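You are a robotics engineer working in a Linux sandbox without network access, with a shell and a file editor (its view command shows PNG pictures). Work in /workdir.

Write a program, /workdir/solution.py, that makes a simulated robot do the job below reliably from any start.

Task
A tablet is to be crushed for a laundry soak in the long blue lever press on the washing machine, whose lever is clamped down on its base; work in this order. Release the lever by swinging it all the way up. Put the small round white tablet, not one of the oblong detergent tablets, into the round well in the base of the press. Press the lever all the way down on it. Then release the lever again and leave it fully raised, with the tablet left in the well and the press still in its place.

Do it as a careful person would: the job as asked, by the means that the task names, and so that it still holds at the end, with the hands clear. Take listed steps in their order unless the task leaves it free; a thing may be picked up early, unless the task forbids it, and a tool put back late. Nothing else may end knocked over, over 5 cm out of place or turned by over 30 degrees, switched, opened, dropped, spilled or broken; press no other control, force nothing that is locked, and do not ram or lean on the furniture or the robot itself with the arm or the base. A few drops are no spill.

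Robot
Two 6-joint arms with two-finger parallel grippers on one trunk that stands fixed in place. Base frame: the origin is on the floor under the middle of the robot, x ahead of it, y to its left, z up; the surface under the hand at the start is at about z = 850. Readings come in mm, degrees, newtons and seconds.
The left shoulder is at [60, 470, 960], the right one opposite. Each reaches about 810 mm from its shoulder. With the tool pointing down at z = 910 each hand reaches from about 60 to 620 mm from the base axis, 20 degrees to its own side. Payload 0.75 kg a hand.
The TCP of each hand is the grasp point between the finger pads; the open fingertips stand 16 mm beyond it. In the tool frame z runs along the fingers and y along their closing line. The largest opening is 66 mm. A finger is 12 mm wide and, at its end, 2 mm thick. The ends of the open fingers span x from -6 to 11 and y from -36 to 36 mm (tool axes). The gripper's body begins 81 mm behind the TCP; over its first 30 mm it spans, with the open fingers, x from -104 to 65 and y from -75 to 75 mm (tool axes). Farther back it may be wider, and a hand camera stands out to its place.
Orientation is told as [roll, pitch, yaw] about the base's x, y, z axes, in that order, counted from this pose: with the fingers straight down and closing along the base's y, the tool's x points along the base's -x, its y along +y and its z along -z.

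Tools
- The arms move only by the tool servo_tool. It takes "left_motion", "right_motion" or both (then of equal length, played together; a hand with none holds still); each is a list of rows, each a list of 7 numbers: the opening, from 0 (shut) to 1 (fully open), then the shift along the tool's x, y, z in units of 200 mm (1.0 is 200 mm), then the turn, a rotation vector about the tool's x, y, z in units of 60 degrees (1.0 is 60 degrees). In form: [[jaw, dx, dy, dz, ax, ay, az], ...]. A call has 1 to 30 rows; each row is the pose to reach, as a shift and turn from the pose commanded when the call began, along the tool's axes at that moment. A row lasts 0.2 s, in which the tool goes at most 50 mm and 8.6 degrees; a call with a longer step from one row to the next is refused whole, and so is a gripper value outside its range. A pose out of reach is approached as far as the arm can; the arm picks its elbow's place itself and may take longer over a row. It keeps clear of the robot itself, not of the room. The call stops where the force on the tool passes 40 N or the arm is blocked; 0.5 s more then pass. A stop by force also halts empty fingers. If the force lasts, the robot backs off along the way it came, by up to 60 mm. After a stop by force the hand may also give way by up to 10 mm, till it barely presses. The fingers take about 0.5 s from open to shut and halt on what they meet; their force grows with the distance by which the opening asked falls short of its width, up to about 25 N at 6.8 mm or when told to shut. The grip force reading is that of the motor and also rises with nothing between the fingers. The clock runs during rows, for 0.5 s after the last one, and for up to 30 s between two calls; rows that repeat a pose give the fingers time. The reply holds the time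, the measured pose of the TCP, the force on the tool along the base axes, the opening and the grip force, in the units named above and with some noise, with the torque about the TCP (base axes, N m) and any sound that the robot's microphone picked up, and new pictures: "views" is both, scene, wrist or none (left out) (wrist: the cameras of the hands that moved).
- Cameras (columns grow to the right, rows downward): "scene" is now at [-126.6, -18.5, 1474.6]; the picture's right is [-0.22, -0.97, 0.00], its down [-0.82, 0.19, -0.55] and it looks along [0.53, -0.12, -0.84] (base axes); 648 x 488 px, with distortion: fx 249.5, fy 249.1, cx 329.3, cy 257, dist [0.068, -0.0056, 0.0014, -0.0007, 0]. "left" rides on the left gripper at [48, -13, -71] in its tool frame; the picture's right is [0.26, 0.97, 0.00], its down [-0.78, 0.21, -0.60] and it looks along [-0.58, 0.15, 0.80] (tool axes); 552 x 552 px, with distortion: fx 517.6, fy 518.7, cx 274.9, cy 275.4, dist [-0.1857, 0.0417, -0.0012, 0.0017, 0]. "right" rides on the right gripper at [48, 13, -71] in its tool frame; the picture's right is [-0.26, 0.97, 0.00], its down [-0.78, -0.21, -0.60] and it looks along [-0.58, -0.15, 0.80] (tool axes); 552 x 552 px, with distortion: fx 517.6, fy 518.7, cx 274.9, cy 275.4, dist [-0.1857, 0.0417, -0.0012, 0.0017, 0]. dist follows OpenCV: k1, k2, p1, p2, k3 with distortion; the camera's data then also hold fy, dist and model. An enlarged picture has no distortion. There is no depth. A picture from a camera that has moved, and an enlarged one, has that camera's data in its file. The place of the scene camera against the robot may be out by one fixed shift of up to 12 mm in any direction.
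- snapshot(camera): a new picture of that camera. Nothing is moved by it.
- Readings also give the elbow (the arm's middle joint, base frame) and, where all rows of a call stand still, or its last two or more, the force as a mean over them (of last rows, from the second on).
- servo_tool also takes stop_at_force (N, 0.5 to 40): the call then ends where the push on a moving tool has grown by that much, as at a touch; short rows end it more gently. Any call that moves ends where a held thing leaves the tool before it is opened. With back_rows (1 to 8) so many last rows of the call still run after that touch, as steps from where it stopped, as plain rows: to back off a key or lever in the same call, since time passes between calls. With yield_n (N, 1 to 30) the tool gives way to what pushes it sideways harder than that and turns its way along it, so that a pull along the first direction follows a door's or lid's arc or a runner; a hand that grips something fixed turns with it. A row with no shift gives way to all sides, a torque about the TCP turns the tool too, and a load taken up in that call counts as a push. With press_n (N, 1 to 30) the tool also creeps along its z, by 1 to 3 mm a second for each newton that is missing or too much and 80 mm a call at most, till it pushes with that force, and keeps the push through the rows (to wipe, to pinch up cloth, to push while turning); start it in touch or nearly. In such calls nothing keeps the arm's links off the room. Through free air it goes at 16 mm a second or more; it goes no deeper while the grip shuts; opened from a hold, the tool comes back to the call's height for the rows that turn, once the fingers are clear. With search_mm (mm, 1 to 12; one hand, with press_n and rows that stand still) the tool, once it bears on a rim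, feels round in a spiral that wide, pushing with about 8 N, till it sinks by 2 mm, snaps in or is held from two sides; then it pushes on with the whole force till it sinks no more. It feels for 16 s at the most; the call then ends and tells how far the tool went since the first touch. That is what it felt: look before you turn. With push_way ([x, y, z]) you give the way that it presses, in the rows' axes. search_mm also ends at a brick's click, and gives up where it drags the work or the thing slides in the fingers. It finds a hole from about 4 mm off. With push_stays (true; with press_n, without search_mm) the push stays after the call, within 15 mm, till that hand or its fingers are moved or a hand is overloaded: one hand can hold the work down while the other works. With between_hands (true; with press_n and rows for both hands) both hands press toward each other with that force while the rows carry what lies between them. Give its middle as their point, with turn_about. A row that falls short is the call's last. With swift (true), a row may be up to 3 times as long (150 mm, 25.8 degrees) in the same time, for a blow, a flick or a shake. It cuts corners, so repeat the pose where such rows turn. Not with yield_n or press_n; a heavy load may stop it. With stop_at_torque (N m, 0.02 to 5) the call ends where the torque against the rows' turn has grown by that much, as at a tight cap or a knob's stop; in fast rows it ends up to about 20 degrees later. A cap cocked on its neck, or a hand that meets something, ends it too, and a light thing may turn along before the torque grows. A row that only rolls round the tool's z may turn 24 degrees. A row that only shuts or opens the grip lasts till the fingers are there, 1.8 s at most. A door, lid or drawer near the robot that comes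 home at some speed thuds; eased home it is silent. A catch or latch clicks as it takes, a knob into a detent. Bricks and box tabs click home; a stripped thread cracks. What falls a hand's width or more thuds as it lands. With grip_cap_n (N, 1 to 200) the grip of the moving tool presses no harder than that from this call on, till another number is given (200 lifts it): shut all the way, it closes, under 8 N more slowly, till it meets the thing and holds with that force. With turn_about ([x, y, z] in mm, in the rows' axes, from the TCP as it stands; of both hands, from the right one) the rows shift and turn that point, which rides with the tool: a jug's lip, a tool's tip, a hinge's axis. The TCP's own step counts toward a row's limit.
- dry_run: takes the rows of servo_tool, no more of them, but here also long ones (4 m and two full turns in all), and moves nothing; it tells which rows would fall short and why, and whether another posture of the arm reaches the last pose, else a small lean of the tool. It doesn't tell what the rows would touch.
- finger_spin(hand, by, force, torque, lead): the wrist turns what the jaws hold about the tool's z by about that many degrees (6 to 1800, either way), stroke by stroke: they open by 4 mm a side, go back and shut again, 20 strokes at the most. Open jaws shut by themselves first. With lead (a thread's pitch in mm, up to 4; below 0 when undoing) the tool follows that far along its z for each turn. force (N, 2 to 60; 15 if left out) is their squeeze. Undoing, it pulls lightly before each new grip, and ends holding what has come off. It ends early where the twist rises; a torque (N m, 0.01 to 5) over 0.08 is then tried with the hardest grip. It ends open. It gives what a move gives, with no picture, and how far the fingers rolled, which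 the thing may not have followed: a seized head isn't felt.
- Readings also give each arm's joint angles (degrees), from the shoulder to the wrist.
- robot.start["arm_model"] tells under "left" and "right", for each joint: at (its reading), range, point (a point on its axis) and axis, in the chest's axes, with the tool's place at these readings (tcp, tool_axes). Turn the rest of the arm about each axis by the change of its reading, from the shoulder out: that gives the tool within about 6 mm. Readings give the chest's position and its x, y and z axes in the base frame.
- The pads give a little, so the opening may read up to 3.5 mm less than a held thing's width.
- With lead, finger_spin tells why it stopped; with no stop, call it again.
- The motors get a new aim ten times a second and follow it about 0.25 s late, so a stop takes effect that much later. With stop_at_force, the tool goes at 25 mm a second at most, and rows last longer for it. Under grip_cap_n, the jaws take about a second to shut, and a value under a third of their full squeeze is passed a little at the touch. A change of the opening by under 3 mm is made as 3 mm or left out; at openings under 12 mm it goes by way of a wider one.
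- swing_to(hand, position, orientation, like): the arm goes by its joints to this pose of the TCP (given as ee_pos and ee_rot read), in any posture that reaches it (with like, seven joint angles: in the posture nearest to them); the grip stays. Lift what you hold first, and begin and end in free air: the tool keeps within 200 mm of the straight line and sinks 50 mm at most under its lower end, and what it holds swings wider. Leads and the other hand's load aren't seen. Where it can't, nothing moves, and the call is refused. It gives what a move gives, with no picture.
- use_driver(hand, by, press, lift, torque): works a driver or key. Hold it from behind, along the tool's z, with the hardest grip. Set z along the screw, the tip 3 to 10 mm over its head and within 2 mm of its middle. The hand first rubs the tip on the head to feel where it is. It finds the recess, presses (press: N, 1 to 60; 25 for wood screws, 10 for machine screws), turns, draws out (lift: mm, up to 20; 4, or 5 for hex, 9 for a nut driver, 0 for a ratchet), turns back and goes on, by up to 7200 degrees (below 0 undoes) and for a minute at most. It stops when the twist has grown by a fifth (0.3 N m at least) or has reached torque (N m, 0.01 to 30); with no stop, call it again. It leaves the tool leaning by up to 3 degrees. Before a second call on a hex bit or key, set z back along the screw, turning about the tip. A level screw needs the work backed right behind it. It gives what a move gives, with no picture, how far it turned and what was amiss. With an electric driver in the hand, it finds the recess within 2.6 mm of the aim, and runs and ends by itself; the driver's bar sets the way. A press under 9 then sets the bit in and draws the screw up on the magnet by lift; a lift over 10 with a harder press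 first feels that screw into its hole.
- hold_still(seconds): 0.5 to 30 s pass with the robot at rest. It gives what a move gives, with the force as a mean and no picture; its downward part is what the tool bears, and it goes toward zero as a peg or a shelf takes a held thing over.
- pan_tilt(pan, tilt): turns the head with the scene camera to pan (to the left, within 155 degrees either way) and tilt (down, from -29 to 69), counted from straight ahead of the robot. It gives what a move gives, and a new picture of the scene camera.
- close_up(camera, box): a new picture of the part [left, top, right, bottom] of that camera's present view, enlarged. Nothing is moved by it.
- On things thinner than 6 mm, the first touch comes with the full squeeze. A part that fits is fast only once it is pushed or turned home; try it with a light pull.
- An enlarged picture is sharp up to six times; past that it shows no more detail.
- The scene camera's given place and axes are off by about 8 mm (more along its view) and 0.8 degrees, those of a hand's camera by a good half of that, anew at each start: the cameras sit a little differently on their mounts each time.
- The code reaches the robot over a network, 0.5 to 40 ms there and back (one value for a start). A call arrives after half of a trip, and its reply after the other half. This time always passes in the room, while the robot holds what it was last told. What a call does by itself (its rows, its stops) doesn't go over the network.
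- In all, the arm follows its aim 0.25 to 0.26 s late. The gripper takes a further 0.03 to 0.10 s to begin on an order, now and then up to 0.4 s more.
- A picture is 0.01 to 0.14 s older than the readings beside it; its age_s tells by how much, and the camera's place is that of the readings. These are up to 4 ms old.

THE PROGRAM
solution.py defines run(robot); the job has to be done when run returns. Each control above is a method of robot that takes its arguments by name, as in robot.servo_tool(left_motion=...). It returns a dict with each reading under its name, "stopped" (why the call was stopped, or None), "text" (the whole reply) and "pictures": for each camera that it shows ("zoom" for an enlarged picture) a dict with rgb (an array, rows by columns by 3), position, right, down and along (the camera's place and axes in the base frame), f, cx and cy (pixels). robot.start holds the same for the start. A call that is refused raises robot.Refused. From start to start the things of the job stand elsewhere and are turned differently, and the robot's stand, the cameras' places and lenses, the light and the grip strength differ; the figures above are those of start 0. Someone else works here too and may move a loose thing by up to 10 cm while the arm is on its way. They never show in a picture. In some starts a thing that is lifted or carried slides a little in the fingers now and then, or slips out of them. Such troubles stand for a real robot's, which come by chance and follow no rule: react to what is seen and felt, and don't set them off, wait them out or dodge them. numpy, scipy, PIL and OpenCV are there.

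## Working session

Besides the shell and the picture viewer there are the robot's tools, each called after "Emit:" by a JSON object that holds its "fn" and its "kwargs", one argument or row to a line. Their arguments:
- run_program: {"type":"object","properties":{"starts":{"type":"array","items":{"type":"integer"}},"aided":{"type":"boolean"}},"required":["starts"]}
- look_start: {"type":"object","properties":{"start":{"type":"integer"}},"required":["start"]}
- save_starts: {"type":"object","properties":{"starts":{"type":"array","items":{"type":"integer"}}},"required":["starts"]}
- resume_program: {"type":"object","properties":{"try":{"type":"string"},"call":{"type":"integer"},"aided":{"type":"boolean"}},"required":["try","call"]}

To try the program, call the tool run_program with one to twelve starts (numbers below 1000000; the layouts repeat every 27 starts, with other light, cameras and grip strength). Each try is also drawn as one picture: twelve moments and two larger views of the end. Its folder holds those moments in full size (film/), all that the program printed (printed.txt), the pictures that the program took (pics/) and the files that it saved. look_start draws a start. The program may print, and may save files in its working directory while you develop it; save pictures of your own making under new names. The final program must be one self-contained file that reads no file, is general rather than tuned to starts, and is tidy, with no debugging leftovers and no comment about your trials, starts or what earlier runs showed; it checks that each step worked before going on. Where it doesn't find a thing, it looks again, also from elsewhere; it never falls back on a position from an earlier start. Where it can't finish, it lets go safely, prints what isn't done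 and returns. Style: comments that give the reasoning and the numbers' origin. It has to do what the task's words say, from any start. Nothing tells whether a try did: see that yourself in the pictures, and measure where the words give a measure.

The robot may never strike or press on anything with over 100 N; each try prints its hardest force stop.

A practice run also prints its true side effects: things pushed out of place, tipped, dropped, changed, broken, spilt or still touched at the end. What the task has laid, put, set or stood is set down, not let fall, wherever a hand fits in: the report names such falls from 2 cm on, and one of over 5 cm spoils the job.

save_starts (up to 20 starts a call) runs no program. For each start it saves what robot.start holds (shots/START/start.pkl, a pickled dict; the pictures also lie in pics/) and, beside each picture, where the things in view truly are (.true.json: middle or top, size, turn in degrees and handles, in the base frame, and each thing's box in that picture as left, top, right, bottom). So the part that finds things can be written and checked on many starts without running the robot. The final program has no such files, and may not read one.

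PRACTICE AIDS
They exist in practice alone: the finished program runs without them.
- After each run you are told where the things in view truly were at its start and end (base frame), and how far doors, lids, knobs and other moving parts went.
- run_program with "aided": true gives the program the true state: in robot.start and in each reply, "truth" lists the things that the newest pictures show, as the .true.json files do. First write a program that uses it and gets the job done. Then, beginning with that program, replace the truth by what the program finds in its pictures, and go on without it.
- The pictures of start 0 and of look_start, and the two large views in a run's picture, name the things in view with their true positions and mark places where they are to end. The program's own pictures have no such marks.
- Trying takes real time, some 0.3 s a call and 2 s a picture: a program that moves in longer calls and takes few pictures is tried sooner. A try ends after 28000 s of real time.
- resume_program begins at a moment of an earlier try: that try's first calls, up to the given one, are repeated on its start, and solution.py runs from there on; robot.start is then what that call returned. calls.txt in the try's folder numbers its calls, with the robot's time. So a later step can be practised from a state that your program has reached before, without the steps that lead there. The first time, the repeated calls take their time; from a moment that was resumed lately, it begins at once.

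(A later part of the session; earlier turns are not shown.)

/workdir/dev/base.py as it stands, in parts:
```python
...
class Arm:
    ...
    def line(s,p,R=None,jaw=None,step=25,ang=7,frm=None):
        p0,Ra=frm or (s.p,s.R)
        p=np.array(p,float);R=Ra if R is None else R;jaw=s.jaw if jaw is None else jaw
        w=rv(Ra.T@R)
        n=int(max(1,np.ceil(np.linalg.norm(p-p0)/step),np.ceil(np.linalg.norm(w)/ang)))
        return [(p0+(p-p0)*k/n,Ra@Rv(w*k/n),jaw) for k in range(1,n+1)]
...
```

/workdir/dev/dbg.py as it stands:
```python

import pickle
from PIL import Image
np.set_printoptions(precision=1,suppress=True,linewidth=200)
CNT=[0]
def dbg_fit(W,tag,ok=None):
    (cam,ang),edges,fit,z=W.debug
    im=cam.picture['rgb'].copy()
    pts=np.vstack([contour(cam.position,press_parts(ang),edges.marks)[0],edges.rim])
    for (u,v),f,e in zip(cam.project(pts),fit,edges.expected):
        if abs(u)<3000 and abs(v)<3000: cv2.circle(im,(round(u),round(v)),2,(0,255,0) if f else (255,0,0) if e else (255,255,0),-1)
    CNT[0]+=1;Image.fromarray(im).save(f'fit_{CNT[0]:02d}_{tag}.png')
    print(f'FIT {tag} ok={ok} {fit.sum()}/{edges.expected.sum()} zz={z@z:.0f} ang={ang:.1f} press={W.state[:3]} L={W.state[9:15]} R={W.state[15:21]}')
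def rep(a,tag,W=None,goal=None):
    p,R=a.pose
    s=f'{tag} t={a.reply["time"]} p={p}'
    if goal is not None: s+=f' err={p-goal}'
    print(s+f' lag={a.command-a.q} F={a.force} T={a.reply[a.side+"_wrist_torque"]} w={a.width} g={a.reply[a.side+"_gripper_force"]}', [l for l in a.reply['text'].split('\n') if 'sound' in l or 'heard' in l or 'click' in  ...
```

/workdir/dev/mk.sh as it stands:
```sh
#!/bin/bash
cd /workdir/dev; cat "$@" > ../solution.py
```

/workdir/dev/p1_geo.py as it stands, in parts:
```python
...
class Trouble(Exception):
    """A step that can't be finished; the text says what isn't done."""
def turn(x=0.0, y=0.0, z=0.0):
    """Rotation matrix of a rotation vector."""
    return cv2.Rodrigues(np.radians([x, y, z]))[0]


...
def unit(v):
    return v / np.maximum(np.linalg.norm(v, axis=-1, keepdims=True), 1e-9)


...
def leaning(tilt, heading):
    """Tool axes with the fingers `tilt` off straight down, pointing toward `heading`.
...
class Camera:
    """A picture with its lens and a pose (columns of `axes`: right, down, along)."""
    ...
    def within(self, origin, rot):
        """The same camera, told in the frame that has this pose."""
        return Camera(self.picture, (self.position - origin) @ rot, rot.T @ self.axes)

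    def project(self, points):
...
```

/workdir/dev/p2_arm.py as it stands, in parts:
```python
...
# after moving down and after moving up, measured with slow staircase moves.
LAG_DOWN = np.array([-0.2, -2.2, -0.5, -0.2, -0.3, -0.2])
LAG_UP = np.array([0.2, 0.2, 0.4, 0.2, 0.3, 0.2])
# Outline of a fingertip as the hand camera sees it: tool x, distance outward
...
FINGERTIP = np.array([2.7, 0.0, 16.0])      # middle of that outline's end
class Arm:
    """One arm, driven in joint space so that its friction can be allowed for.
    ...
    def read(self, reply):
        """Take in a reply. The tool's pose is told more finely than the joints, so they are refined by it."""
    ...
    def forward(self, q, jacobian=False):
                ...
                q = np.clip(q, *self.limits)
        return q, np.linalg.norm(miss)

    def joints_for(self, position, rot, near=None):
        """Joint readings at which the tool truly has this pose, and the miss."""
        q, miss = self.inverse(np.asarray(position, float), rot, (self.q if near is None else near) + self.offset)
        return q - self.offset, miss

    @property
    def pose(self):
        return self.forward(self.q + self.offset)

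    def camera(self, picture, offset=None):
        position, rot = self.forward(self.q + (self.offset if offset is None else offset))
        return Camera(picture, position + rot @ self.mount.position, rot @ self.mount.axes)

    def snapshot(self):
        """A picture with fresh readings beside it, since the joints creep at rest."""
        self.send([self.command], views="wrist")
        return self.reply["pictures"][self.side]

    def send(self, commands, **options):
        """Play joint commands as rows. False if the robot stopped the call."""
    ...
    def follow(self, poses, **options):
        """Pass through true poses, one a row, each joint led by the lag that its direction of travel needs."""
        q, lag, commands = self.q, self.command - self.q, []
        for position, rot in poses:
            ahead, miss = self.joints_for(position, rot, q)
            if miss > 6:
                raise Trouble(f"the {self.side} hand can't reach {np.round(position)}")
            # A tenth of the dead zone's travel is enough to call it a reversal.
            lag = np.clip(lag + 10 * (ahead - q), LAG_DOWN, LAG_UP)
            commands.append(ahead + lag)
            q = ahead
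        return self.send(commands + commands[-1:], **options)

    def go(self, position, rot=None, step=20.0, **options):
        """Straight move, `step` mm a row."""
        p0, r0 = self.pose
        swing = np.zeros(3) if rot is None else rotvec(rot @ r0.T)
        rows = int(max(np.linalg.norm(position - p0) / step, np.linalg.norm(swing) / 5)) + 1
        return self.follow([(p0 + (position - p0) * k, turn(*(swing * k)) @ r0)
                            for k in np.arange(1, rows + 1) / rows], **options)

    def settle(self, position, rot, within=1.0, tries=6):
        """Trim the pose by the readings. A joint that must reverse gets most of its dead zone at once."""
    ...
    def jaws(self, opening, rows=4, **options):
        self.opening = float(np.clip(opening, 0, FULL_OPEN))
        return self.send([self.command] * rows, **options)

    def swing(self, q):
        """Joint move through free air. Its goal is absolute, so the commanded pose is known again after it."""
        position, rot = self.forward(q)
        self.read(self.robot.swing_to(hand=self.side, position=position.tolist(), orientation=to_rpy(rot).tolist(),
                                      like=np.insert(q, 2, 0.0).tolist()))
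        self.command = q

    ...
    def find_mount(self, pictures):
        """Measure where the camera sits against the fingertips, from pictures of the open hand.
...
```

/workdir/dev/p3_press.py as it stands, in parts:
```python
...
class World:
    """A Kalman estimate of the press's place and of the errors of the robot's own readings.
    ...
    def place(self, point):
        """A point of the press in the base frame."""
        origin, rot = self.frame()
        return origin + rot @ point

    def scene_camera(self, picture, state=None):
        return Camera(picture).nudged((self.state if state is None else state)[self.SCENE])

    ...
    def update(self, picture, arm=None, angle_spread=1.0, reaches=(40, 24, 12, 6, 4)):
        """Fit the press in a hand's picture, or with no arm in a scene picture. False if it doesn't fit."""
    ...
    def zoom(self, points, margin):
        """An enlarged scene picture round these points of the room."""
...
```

View /tmp/m.png

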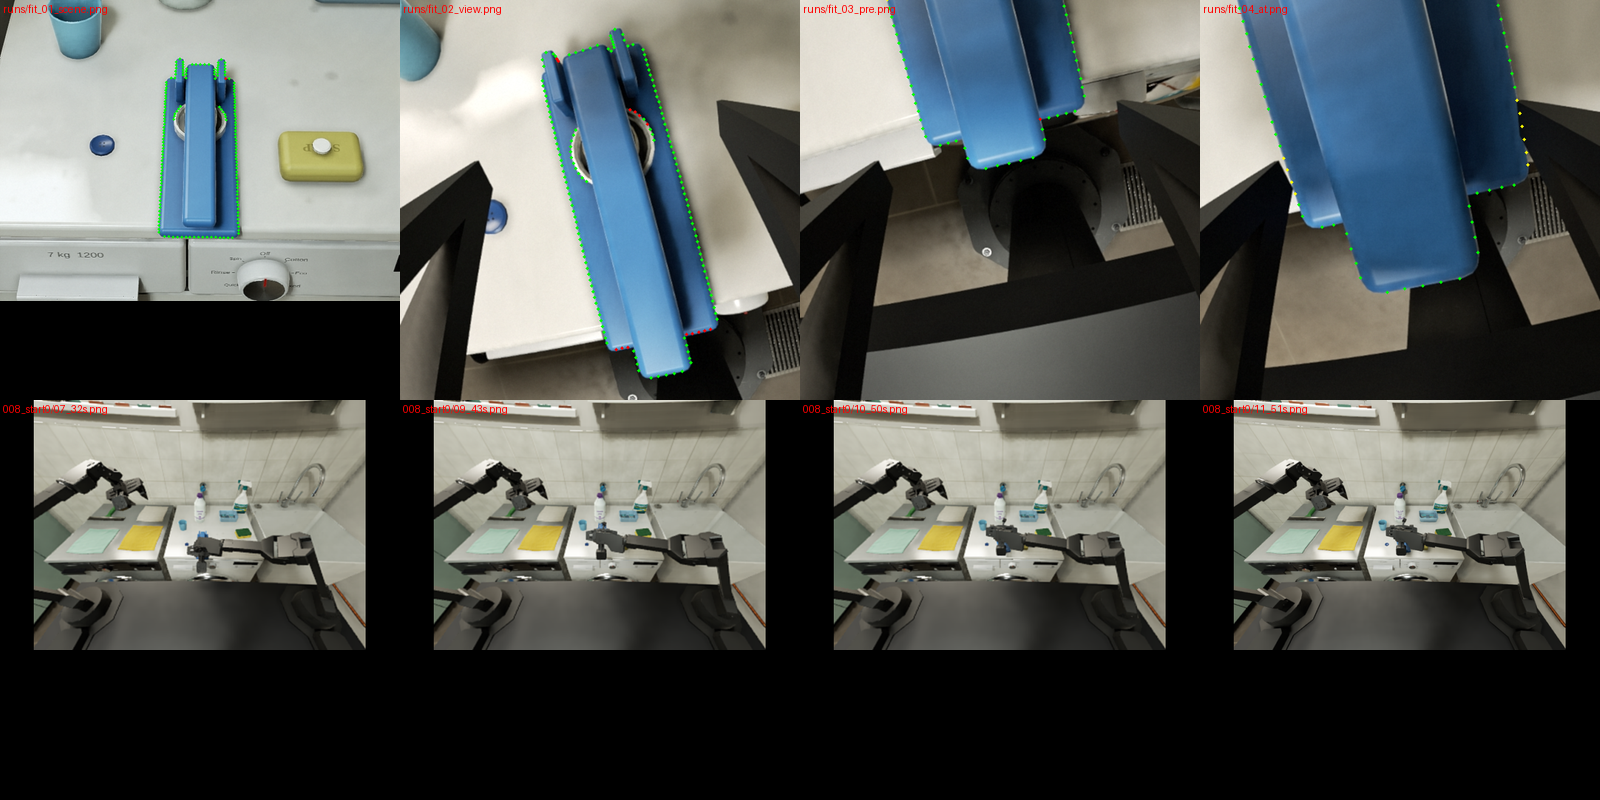

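```bash
cd /workdir/dev; cat > e5.py <<'E'
PARK=np.array([25,-10,85,0,75,-140.])
def run(robot):
    arms={s:Arm(robot,s) for s in('left','right')};W=World(robot,arms)
    W.overview=robot.pan_tilt(pan=0,tilt=45)['pictures']['scene']
    for s,a in arms.items():
        a.swing(PARK)
        print(a.find_mount([robot.start['pictures'][s],a.snapshot()]),a.mount.position)
    T={t['name']:t for t in robot.start['truth'] if 'centre' in t}
    W.state[:3]=T['pill crusher']['centre'][:2]+[0]
    ok=W.update(W.zoom([W.place([x,y,z]) for x in(-110,110) for y in(-40,40) for z in(0,45)],15));dbg_fit(W,'scene',ok)
    a=arms['left'];D=[]
    p=W.place([0,20,150]);a.go(p,leaning(35,-45));rep(a,'view',goal=p)
    ok=W.update(a.snapshot(),a);dbg_fit(W,'view',ok)
    # profile: closing line along the scene camera's sight
    eye=W.overview['position'];p=W.place([-60,-20,230]);y=unit(eye-p);z=unit(np.cross(y,[0,-1,0])*.0+np.array([0,-1.,0])-y*(y@[0,-1,0]))
    z=unit(z+.9*np.cross([0,1,0],y));z=unit(z-y*(y@z));R=np.column_stack([np.cross(y,z),y,z])
    q=a.joints_for(p,R)
    R2=R@turn(z=180);q2=a.joints_for(p,R2);print(q,q2,z)
    if q2[1]<q[1]:R=R2
    try:
        a.go(p,R);pp,RR=a.pose
        pic=W.zoom([pp+RR@[x,0,z] for x in(-150,90) for z in(-220,20)],0);D.append((W.scene_camera(pic).within(pp,RR).__dict__))
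    except Trouble as e: print(e)
    R=leaning(38,-95);tip=W.place([-15,25,10]);p=tip+[0,0,50]-R@FINGERTIP
    a.go(p+[0,0,60],leaning(38,-70));a.go(p,R);a.settle(p,R)
    ok=W.update(a.snapshot(),a);dbg_fit(W,'pre',ok)
    a.jaws(0)
    tip=W.place([-15,25,10]);p=tip+[0,0,4]-R@FINGERTIP
    a.go(p,R,step=10);a.settle(p,R);rep(a,'above',goal=p)
    q0=a.command.copy();J=a.forward(a.q,True)[2]
    for k in range(1,14):
        F=np.array([0,0,-2.5*k,0,0,0]);tau=J.T@F*180/np.pi/1000
        a.send([q0+np.degrees(tau/[80,80,80,40,40,40])]*3,views='wrist' if k in(4,10) else 'none');rep(a,f'F{2.5*k} tau={tau}',goal=p);D.append((a.command.copy(),a.q.copy(),a.force))
        if np.linalg.norm(a.force)>34:break
    pickle.dump(D,open('D.pkl','wb'))
    W.zoom([W.place([x,y,z]) for x in(-110,110) for y in(-40,220) for z in(0,150)],15)
    a.send([q0]*3);rep(a,'off',goal=p)
    a.go(p+[0,30,80],R)
E
./mk.sh p1_geo.py p2_arm.py p3_press.py dbg.py e5.py
```

```text
(no output)
```

Emit:
{"fn": "run_program", "kwargs": {
  "starts": [0],
  "aided": true
}}

```text
start 0: the program crashed; ended at 15 s after 8 calls; force stops 0; side effects: none; picture: runs/009_start0/film.png
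truly, at the start (base frame, mm): crusher lever middle [396.0, 0.0, 885.0], turned to 0.0 degrees (shut -100.0, open 0.0); tablet middle [389.0, -120.0, 879.0], turned 90.0 degrees; pill crusher top [429.0, 0.0, 863.0], turned -90.0 degrees; gall soap bar middle [389.0, -120.0, 863.0], turned 90.0 degrees; button middle [409.0, 100.0, 852.0], turned 90.0 degrees; pill crusher middle [399.0, 0.0, 872.0], turned -90.0 degrees; sponge middle [500.0, -280.0, 866.0]; washing machine program dial middle [299.0, -65.0, 776.0], turned to -0.0 degrees (shut 0.0, open 315.0); washing machine power button middle [307.0, -220.0, 760.0], slid to -0.0 (shut 0.0, open 2.0); washing machine soap drawer middle [390.0, 116.0, 770.0], slid to 0.0 (shut 0.0, open 200.0); bottle cap middle [659.0, 20.0, 1063.0], turned -90.0 degrees; dosing cup middle [559.0, 140.0, 880.0], turned 90.0 degrees; washing machine start button middle [307.0, -325.0, 760.0], slid to -0.0 (shut 0.0, open 2.0); tumble dryer start button middle [287.0, 305.0, 760.0], slid to -0.0 (shut 0.0, open 2.0)
truly, at the end (base frame, mm): crusher lever middle [396.0, 0.0, 885.0], turned to 0.0 degrees (shut -100.0, open 0.0); tablet middle [389.0, -120.0, 879.0], turned 90.0 degrees; pill crusher top [429.0, 0.0, 863.0], turned -90.0 degrees; pill crusher middle [399.0, 0.0, 872.0], turned -90.0 degrees; button middle [409.0, 100.0, 852.0], turned 90.0 degrees; gall soap bar middle [389.0, -120.0, 863.0], turned 90.0 degrees; dosing cup middle [559.0, 140.0, 880.0], turned 90.0 degrees; washing machine soap drawer middle [390.0, 116.0, 770.0], slid to 0.0 (shut 0.0, open 200.0); washing machine program dial middle [299.0, -65.0, 776.0], turned to -0.0 degrees (shut 0.0, open 315.0); laundry liquid bottle middle [659.0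, 20.0, 959.0], turned -90.0 degrees; bottle cap middle [659.0, 20.0, 1063.0], turned -90.0 degrees; sponge middle [500.0, -280.0, 866.0]; spray bottle trigger middle [766.0, -263.0, 1075.0], turned to -0.0 degrees (shut 0.0, open 20.0); tablet tub middle [679.0, -200.0, 872.0], turned 90.0 degrees; detergent tablet middle [700.0, -170.0, 861.0], turned 96.0 degrees; spray bottle middle [759.0, -300.0, 985.0], turned -100.0 degrees
truly, parts that move: crusher lever turns from -100 (shut) to 0 (open) degrees: 0 at the start, 0 to 0 on the way, 0 at the end; washing machine program dial turns from 0 (shut) to 315 (open) degrees: -0 at the start, -0 to -0 on the way, -0 at the end; washing machine power button slides from 0 (shut) to 2 (open) mm: -0 at the start, -0 to -0 on the way, -0 at the end; washing machine soap drawer slides from 0 (shut) to 200 (open) mm: 0 at the start, 0 to 0 on the way, 0 at the end; washing machine start button slides from 0 (shut) to 2 (open) mm: -0 at the start, -0 to -0 on the way, -0 at the end; tumble dryer start button slides from 0 (shut) to 2 (open) mm: -0 at the start, -0 to -0 on the way, -0 at the end; spray bottle trigger turns from 0 (shut) to 20 (open) degrees: -0 at the start, -0 to -0 on the way, -0 at the end
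True [ 47.7 -11.1 -71.4]
True [ 49.4  10.7 -73.8]
FIT scene ok=True 167/168 zz=6 ang=-0.1 press=[403.8  -4.7  -0.4] L=[0. 0. 0. 0. 0. 0.] R=[0. 0. 0. 0. 0. 0.]
view t=13.8 p=[402.9  17.2 993.6] err=[-1.1  1.9 -6.4] lag=[ 0.3 -0.2 -0.8 -0.2 -0.7  0.2] F=[-11.6  16.5  -3. ] T=[0.34, 0.12, 0.1] w=66.0 g=0.0 
FIT view ok=True 143/147 zz=1 ang=0.2 press=[402.2  -5.9  -0.3] L=[ 0.  -0.  -0.1  1.7 -2.3  0.4] R=[0. 0. 0. 0. 0. 0.]
(array([  60.5,   28.2,  108.9,   -1.2,  -75.7, -128.9]), np.float64(0.0004228368723617461)) (array([  60.5,   28.1,  109.3, -172.7,   80.5, -128.9]), np.float64(33.801798641641184)) [ 0.4 -0.7  0.5]
the left hand can't reach [ 390.    2. 1016.]
Traceback (most recent call last):
  File "solution.py", line 556, in run
    a.go(p+[0,0,60],leaning(38,-70));a.go(p,R);a.settle(p,R)
    ~~~~^^^^^^^^^^^^^^^^^^^^^^^^^^^^
  File "solution.py", line 247, in go
    return self.follow([(p0 + (position - p0) * k, turn(*(swing * k)) @ r0)
           ~~~~~~~~~~~^^^^^^^^^^^^^^^^^^^^^^^^^^^^^^^^^^^^^^^^^^^^^^^^^^^^^
  File "solution.py", line 235, in follow
    raise Trouble(f"the {self.side} hand can't reach {np.round(position)}")
<run_path>.Trouble: the left hand can't reach [398.  16. 993.]
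```

```bash
cd /workdir/dev; python3 - <<'E'
s=open('e5.py').read()
s=s.replace("z=unit(z+.9*np.cross([0,1,0],y))","z=unit(z-.5*np.cross([0,1,0],y))")
s=s.replace("p=W.place([-60,-20,230])","p=W.place([-60,-20,170])")
s=s.replace("if q2[1]<q[1]:R=R2","if abs(q2[0][5]+100)+q2[1]*10<abs(q[0][5]+100)+q[1]*10:R=R2")
s=s.replace("    except Trouble as e: print(e)","        a.go(W.place([0,20,150]),leaning(35,-45))\n    except Trouble as e: print(e)")
open('e5.py','w').write(s)
E
./mk.sh p1_geo.py p2_arm.py p3_press.py dbg.py e5.py
```

```text
(no output)
```

Emit:
{"fn": "run_program", "kwargs": {
  "starts": [0],
  "aided": true
}}

```text
start 0: the program crashed; ended at 14 s after 8 calls; force stops 0; side effects: none; picture: runs/010_start0/film.png
truly, at the start (base frame, mm): crusher lever middle [396.0, 0.0, 885.0], turned to 0.0 degrees (shut -100.0, open 0.0); tablet middle [389.0, -120.0, 879.0], turned 90.0 degrees; pill crusher top [429.0, 0.0, 863.0], turned -90.0 degrees; gall soap bar middle [389.0, -120.0, 863.0], turned 90.0 degrees; button middle [409.0, 100.0, 852.0], turned 90.0 degrees; pill crusher middle [399.0, 0.0, 872.0], turned -90.0 degrees; sponge middle [500.0, -280.0, 866.0]; washing machine program dial middle [299.0, -65.0, 776.0], turned to -0.0 degrees (shut 0.0, open 315.0); washing machine power button middle [307.0, -220.0, 760.0], slid to -0.0 (shut 0.0, open 2.0); washing machine soap drawer middle [390.0, 116.0, 770.0], slid to 0.0 (shut 0.0, open 200.0); bottle cap middle [659.0, 20.0, 1063.0], turned -90.0 degrees; dosing cup middle [559.0, 140.0, 880.0], turned 90.0 degrees; washing machine start button middle [307.0, -325.0, 760.0], slid to -0.0 (shut 0.0, open 2.0); tumble dryer start button middle [287.0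, 305.0, 760.0], slid to -0.0 (shut 0.0, open 2.0)
truly, at the end (base frame, mm): crusher lever middle [396.0, 0.0, 885.0], turned to 0.0 degrees (shut -100.0, open 0.0); tablet middle [389.0, -120.0, 879.0], turned 90.0 degrees; pill crusher top [429.0, 0.0, 863.0], turned -90.0 degrees; pill crusher middle [399.0, 0.0, 872.0], turned -90.0 degrees; button middle [409.0, 100.0, 852.0], turned 90.0 degrees; gall soap bar middle [389.0, -120.0, 863.0], turned 90.0 degrees; dosing cup middle [559.0, 140.0, 880.0], turned 90.0 degrees; washing machine soap drawer middle [390.0, 116.0, 770.0], slid to 0.0 (shut 0.0, open 200.0); washing machine program dial middle [299.0, -65.0, 776.0], turned to -0.0 degrees (shut 0.0, open 315.0); laundry liquid bottle middle [659.0, 20.0, 959.0], turned -90.0 degrees; bottle cap middle [659.0, 20.0, 1063.0], turned -90.0 degrees; sponge middle [500.0, -280.0, 866.0]; spray bottle trigger middle [766.0, -263.0, 1075.0], turned to -0.0 degrees (shut 0.0, open 20.0); tablet tub middle [679.0, -200.0, 872.0], turned 90.0 degrees; detergent tablet middle [700.0, -170.0, 861.0], turned 96.0 degrees; spray bottle middle [759.0, -300.0, 985.0], turned -100.0 degrees
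truly, parts that move: crusher lever turns from -100 (shut) to 0 (open) degrees: 0 at the start, 0 to 0 on the way, 0 at the end; washing machine program dial turns from 0 (shut) to 315 (open) degrees: -0 at the start, -0 to -0 on the way, -0 at the end; washing machine power button slides from 0 (shut) to 2 (open) mm: -0 at the start, -0 to -0 on the way, -0 at the end; washing machine soap drawer slides from 0 (shut) to 200 (open) mm: 0 at the start, 0 to 0 on the way, 0 at the end; washing machine start button slides from 0 (shut) to 2 (open) mm: -0 at the start, -0 to -0 on the way, -0 at the end; tumble dryer start button slides from 0 (shut) to 2 (open) mm: -0 at the start, -0 to -0 on the way, -0 at the end; spray bottle trigger turns from 0 (shut) to 20 (open) degrees: -0 at the start, -0 to -0 on the way, -0 at the end
True [ 47.7 -11.1 -71.4]
True [ 49.4  10.7 -73.8]
FIT scene ok=True 168/168 zz=6 ang=-0.1 press=[403.7  -4.1  -0.4] L=[0. 0. 0. 0. 0. 0.] R=[0. 0. 0. 0. 0. 0.]
view t=13.7 p=[402.5  17.3 993.7] err=[-1.4  1.4 -6.3] lag=[ 0.2 -0.1 -0.8  0.  -0.6 -0. ] F=[-11.6  16.4  -3. ] T=[0.34, 0.12, 0.1] w=66.0 g=0.0 
FIT view ok=True 144/149 zz=2 ang=0.2 press=[401.9  -6.1  -0.3] L=[-0.  -0.  -0.1  1.8 -2.3  0.2] R=[0. 0. 0. 0. 0. 0.]
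(array([  42.2,   28.8,   84. ,   79.6,   67. , -171.2]), np.float64(135.6785150614448)) (array([  42.2,   28.8,   84. , -100.4,  -62.4, -171.2]), np.float64(135.59326217739212)) [-0.3 -0.9 -0.3]
the left hand can't reach [ 396.    5. 1001.]
Traceback (most recent call last):
  File "solution.py", line 557, in run
    a.go(p+[0,0,60],leaning(38,-70));a.go(p,R);a.settle(p,R)
    ~~~~^^^^^^^^^^^^^^^^^^^^^^^^^^^^
  File "solution.py", line 247, in go
    return self.follow([(p0 + (position - p0) * k, turn(*(swing * k)) @ r0)
           ~~~~~~~~~~~^^^^^^^^^^^^^^^^^^^^^^^^^^^^^^^^^^^^^^^^^^^^^^^^^^^^^
  File "solution.py", line 235, in follow
    raise Trouble(f"the {self.side} hand can't reach {np.round(position)}")
<run_path>.Trouble: the left hand can't reach [398.  16. 993.]
```

```bash
cd /workdir/dev; python3 - <<'E'
s=open('p2_arm.py').read()
s=s.replace('''    @property
    def pose(self):''','''    def posture_for(self, position, rot):
        """Like joints_for, from anywhere: with the camera on top the wrist roll is near one or the other of its stops."""
        way = position - self.shoulder
        pan = np.degrees(np.arctan2(-self.sign * way[1], way[0]))
        return min((self.joints_for(position, rot, np.array([pan, 30, 70, 0, 60, roll])) for roll in (-120, 120)),
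                   key=lambda found: found[1])

    @property
    def pose(self):''')
s=s.replace('''        q, lag, commands = self.q, self.command - self.q, []
        for position, rot in poses:
            ahead, miss = self.joints_for(position, rot, q)
            if miss > 6:
                raise Trouble(f"the {self.side} hand can't reach {np.round(position)}")
            # A tenth of the dead zone's travel is enough to call it a reversal.
''','''        path = [self.q]
        for position, rot in poses:
            q, miss = self.joints_for(position, rot, path[-1])
            if miss > 6:
                raise Trouble(f"the {self.side} hand can't reach {np.round(position)}")
            path.append(q)
        return self.track(path[1:], **options)

    def travel(self, goal, **options):
        """Straight move in joint space, 3 degrees a row (7 for the wrist roll)."""
        rows = int((np.abs(goal - self.q) / [3, 3, 4, 5, 5, 7]).max()) + 1
        return self.track(np.linspace(self.q, goal, rows + 1)[1:], **options)

    def track(self, path, **options):
        q, lag, commands = self.q, self.command - self.q, []
        for ahead in path:
            # A tenth of the dead zone's travel is enough to call it a reversal.
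''')
s=s.replace("LAG_DOWN = np.array([-0.2, -2.2,","LAG_DOWN = np.array([-0.2, -2.7,").replace("LAG_UP = np.array([0.2, 0.2,","LAG_UP = np.array([0.2, -0.3,")
open('p2_arm.py','w').write(s)
s=open('e5.py').read()
i=s.index("    eye=W.overview");j=s.index("    ok=W.update(a.snapshot(),a);dbg_fit(W,'pre'")
s=s[:i]+'''    eye=W.overview['position'];p=W.place([-60,40,230]);y=unit(eye-p);z=unit(np.array([0,-1.,0])+y*y[1]);R=np.column_stack([np.cross(y,z),y,z])
    if R[2,0]<0:R=R@turn(z=180)
    q,m=a.posture_for(p,R);print(q,m)
    a.go(W.place([-40,60,230]))
    if m<3:
        a.travel(q);pp,RR=a.pose
        pic=W.zoom([pp+RR@[x,0,z] for x in(-150,90) for z in(-220,20)],0);D.append((W.scene_camera(pic).within(pp,RR).__dict__))
    R=leaning(38,-95);tip=W.place([-15,25,10]);p=tip+[0,0,50]-R@FINGERTIP
    q,m=a.posture_for(p+[0,0,120],R);print(q,m);a.travel(q)
    a.go(p,R);a.settle(p,R)
'''+s[j:]
open('e5.py','w').write(s)
E
./mk.sh p1_geo.py p2_arm.py p3_press.py dbg.py e5.py
```

```text
(no output)
```

Emit:
{"fn": "run_program", "kwargs": {
  "starts": [0],
  "aided": true
}}

```text
start 0: the program ran to its end; ended at 59 s after 33 calls; force stops 0; side effects: none; picture: runs/011_start0/film.png
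truly, at the start (base frame, mm): crusher lever middle [396.0, 0.0, 885.0], turned to 0.0 degrees (shut -100.0, open 0.0); tablet middle [389.0, -120.0, 879.0], turned 90.0 degrees; pill crusher top [429.0, 0.0, 863.0], turned -90.0 degrees; gall soap bar middle [389.0, -120.0, 863.0], turned 90.0 degrees; button middle [409.0, 100.0, 852.0], turned 90.0 degrees; pill crusher middle [399.0, 0.0, 872.0], turned -90.0 degrees; sponge middle [500.0, -280.0, 866.0]; washing machine program dial middle [299.0, -65.0, 776.0], turned to -0.0 degrees (shut 0.0, open 315.0); washing machine power button middle [307.0, -220.0, 760.0], slid to -0.0 (shut 0.0, open 2.0); washing machine soap drawer middle [390.0, 116.0, 770.0], slid to 0.0 (shut 0.0, open 200.0); bottle cap middle [659.0, 20.0, 1063.0], turned -90.0 degrees; dosing cup middle [559.0, 140.0, 880.0], turned 90.0 degrees; washing machine start button middle [307.0, -325.0, 760.0], slid to -0.0 (shut 0.0, open 2.0); tumble dryer start button middle [287.0, 305.0, 760.0], slid to -0.0 (shut 0.0, open 2.0)
truly, at the end (base frame, mm): crusher lever middle [394.0, 2.0, 885.0], turned to 0.0 degrees (shut -100.0, open 0.0); tablet middle [389.0, -120.0, 879.0], turned 90.0 degrees; pill crusher top [427.0, 1.0, 863.0], turned -90.0 degrees; button middle [409.0, 100.0, 852.0], turned 90.0 degrees; pill crusher middle [397.0, 2.0, 872.0], turned -90.0 degrees; washing machine soap drawer middle [390.0, 116.0, 770.0], slid to 0.0 (shut 0.0, open 200.0); dosing cup middle [559.0, 140.0, 880.0], turned 90.0 degrees; gall soap bar middle [389.0, -120.0, 863.0], turned 90.0 degrees; washing machine program dial middle [299.0, -65.0, 776.0], turned to -0.0 degrees (shut 0.0, open 315.0); laundry liquid bottle middle [659.0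, 20.0, 959.0], turned -90.0 degrees; bottle cap middle [659.0, 20.0, 1063.0], turned -90.0 degrees; sponge middle [500.0, -280.0, 866.0]; tumble dryer start button middle [287.0, 305.0, 760.0], slid to -0.0 (shut 0.0, open 2.0); spray bottle trigger middle [766.0, -263.0, 1075.0], turned to -0.0 degrees (shut 0.0, open 20.0); cleaning cloth middle [468.0, 402.0, 853.0], its own corners [[579.0, 288.0, 854.0], [584.0, 505.0, 853.0], [364.0, 512.0, 854.0], [359.0, 294.0, 853.0]], 100% lying open; detergent tablet middle [658.0, -170.0, 861.0], turned 108.0 degrees
truly, parts that move: crusher lever turns from -100 (shut) to 0 (open) degrees: 0 at the start, 0 to 0 on the way, 0 at the end; washing machine program dial turns from 0 (shut) to 315 (open) degrees: -0 at the start, -0 to -0 on the way, -0 at the end; washing machine power button slides from 0 (shut) to 2 (open) mm: -0 at the start, -0 to -0 on the way, -0 at the end; washing machine soap drawer slides from 0 (shut) to 200 (open) mm: 0 at the start, 0 to 0 on the way, 0 at the end; washing machine start button slides from 0 (shut) to 2 (open) mm: -0 at the start, -0 to -0 on the way, -0 at the end; tumble dryer start button slides from 0 (shut) to 2 (open) mm: -0 at the start, -0 to -0 on the way, -0 at the end; spray bottle trigger turns from 0 (shut) to 20 (open) degrees: -0 at the start, -0 to -0 on the way, -0 at the end
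True [ 47.7 -11.1 -71.4]
True [ 49.4  10.7 -73.8]
FIT scene ok=True 168/168 zz=6 ang=-0.1 press=[403.7  -4.1  -0.4] L=[0. 0. 0. 0. 0. 0.] R=[0. 0. 0. 0. 0. 0.]
view t=13.7 p=[402.   17.1 998.7] err=[-1.9  1.2 -1.3] lag=[ 0.2 -0.1 -0.9 -0.  -0.5 -0.1] F=[-11.8  16.1  -3.2] T=[0.34, 0.13, 0.1] w=66.0 g=0.0 
FIT view ok=True 143/149 zz=2 ang=0.2 press=[402.1  -6.2  -0.3] L=[ 0.  -0.  -0.1  1.8 -2.3  0.3] R=[0. 0. 0. 0. 0. 0.]
[ 40.8   9.4 112.7 112.7  55.5  92.7] 0.005549541015588094
[ 43.   21.3  72.5  30.8  66.8 119.2] 0.00013459456758729556
FIT pre ok=True 63/66 zz=9 ang=-0.1 press=[399.1  -6.1   0.5] L=[ 0.6  0.1 -0.4  0.7 -1.3  2.1] R=[0. 0. 0. 0. 0. 0.]
above t=53.6 p=[385.6  29.1 877.2] err=[ 0.7 -1.5  2.2] lag=[-0.1  0.4  0.8 -1.   0.5  0. ] F=[ 14.8 -14.6  11.2] T=[0.0, 0.15, -0.19] w=0.0 g=17.7 
F2.5 tau=[ 0.   1.3  0.8 -0.2  0.  -0. ] t=54.7 p=[385.4  29.8 877.1] err=[ 0.4 -0.8  2.1] lag=[-0.   1.4  1.2 -1.6  0.5  0.2] F=[ 8.6 -9.2 16.3] T=[-0.43, -0.2, 0.3] w=0.0 g=17.1 
F5.0 tau=[ 0.   2.7  1.6 -0.4  0.1 -0. ] t=55.8 p=[385.4  30.1 877.1] err=[ 0.4 -0.6  2.1] lag=[ 0.   2.4  1.6 -2.1  0.6  0.4] F=[ 15.3 -15.9  26.9] T=[-0.06, 0.05, -0.37] w=0.0 g=17.3 
off t=57.0 p=[385.   30.8 877.2] err=[-0.   0.2  2.2] lag=[-0.   0.6  0.5 -1.   0.4 -0. ] F=[ 1.  -3.9 10.6] T=[-0.33, -0.2, 0.33] w=0.0 g=18.1
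```

```bash
cd /workdir/dev; cat > an5.py <<'E'
for f in('p1_geo.py','p2_arm.py','p3_press.py'): exec(open(f).read())
import pickle,glob
from PIL import Image
d=pickle.load(open('../runs/011_start0/D.pkl','rb'))[0]
c=Camera(d['picture'],d['position'],d['axes']);im=cv2.resize((255*(c.picture['rgb']/255.)**.6).astype(np.uint8),None,fx=1.6,fy=1.6,interpolation=cv2.INTER_CUBIC)
for x in range(-140,81,20):
    a,b=(c.project([[x,0,-220],[x,0,20]])*1.6).astype(int);cv2.line(im,tuple(a),tuple(b),(255,0,0),1);cv2.putText(im,str(x),tuple(b),0,.4,(0,0,255))
for z in range(-220,21,20):
    a,b=(c.project([[-140,0,z],[80,0,z]])*1.6).astype(int);cv2.line(im,tuple(a),tuple(b),(255,0,0),1);cv2.putText(im,str(z),tuple(b),0,.4,(0,0,255))
M=Image.new('RGB',(1037+520,790));M.paste(Image.fromarray(im),(0,0))
M.paste(Image.open(sorted(glob.glob('../runs/011_start0/pics/*zoom.png'))[-1]).resize((520,392)),(1037,0))
M.paste(Image.open(glob.glob('../runs/011_start0/fit*pre.png')[0]).resize((392,392)),(1037,395));M.save('/tmp/m.png')
E
python3 an5.py
```

```text
(no output)
```

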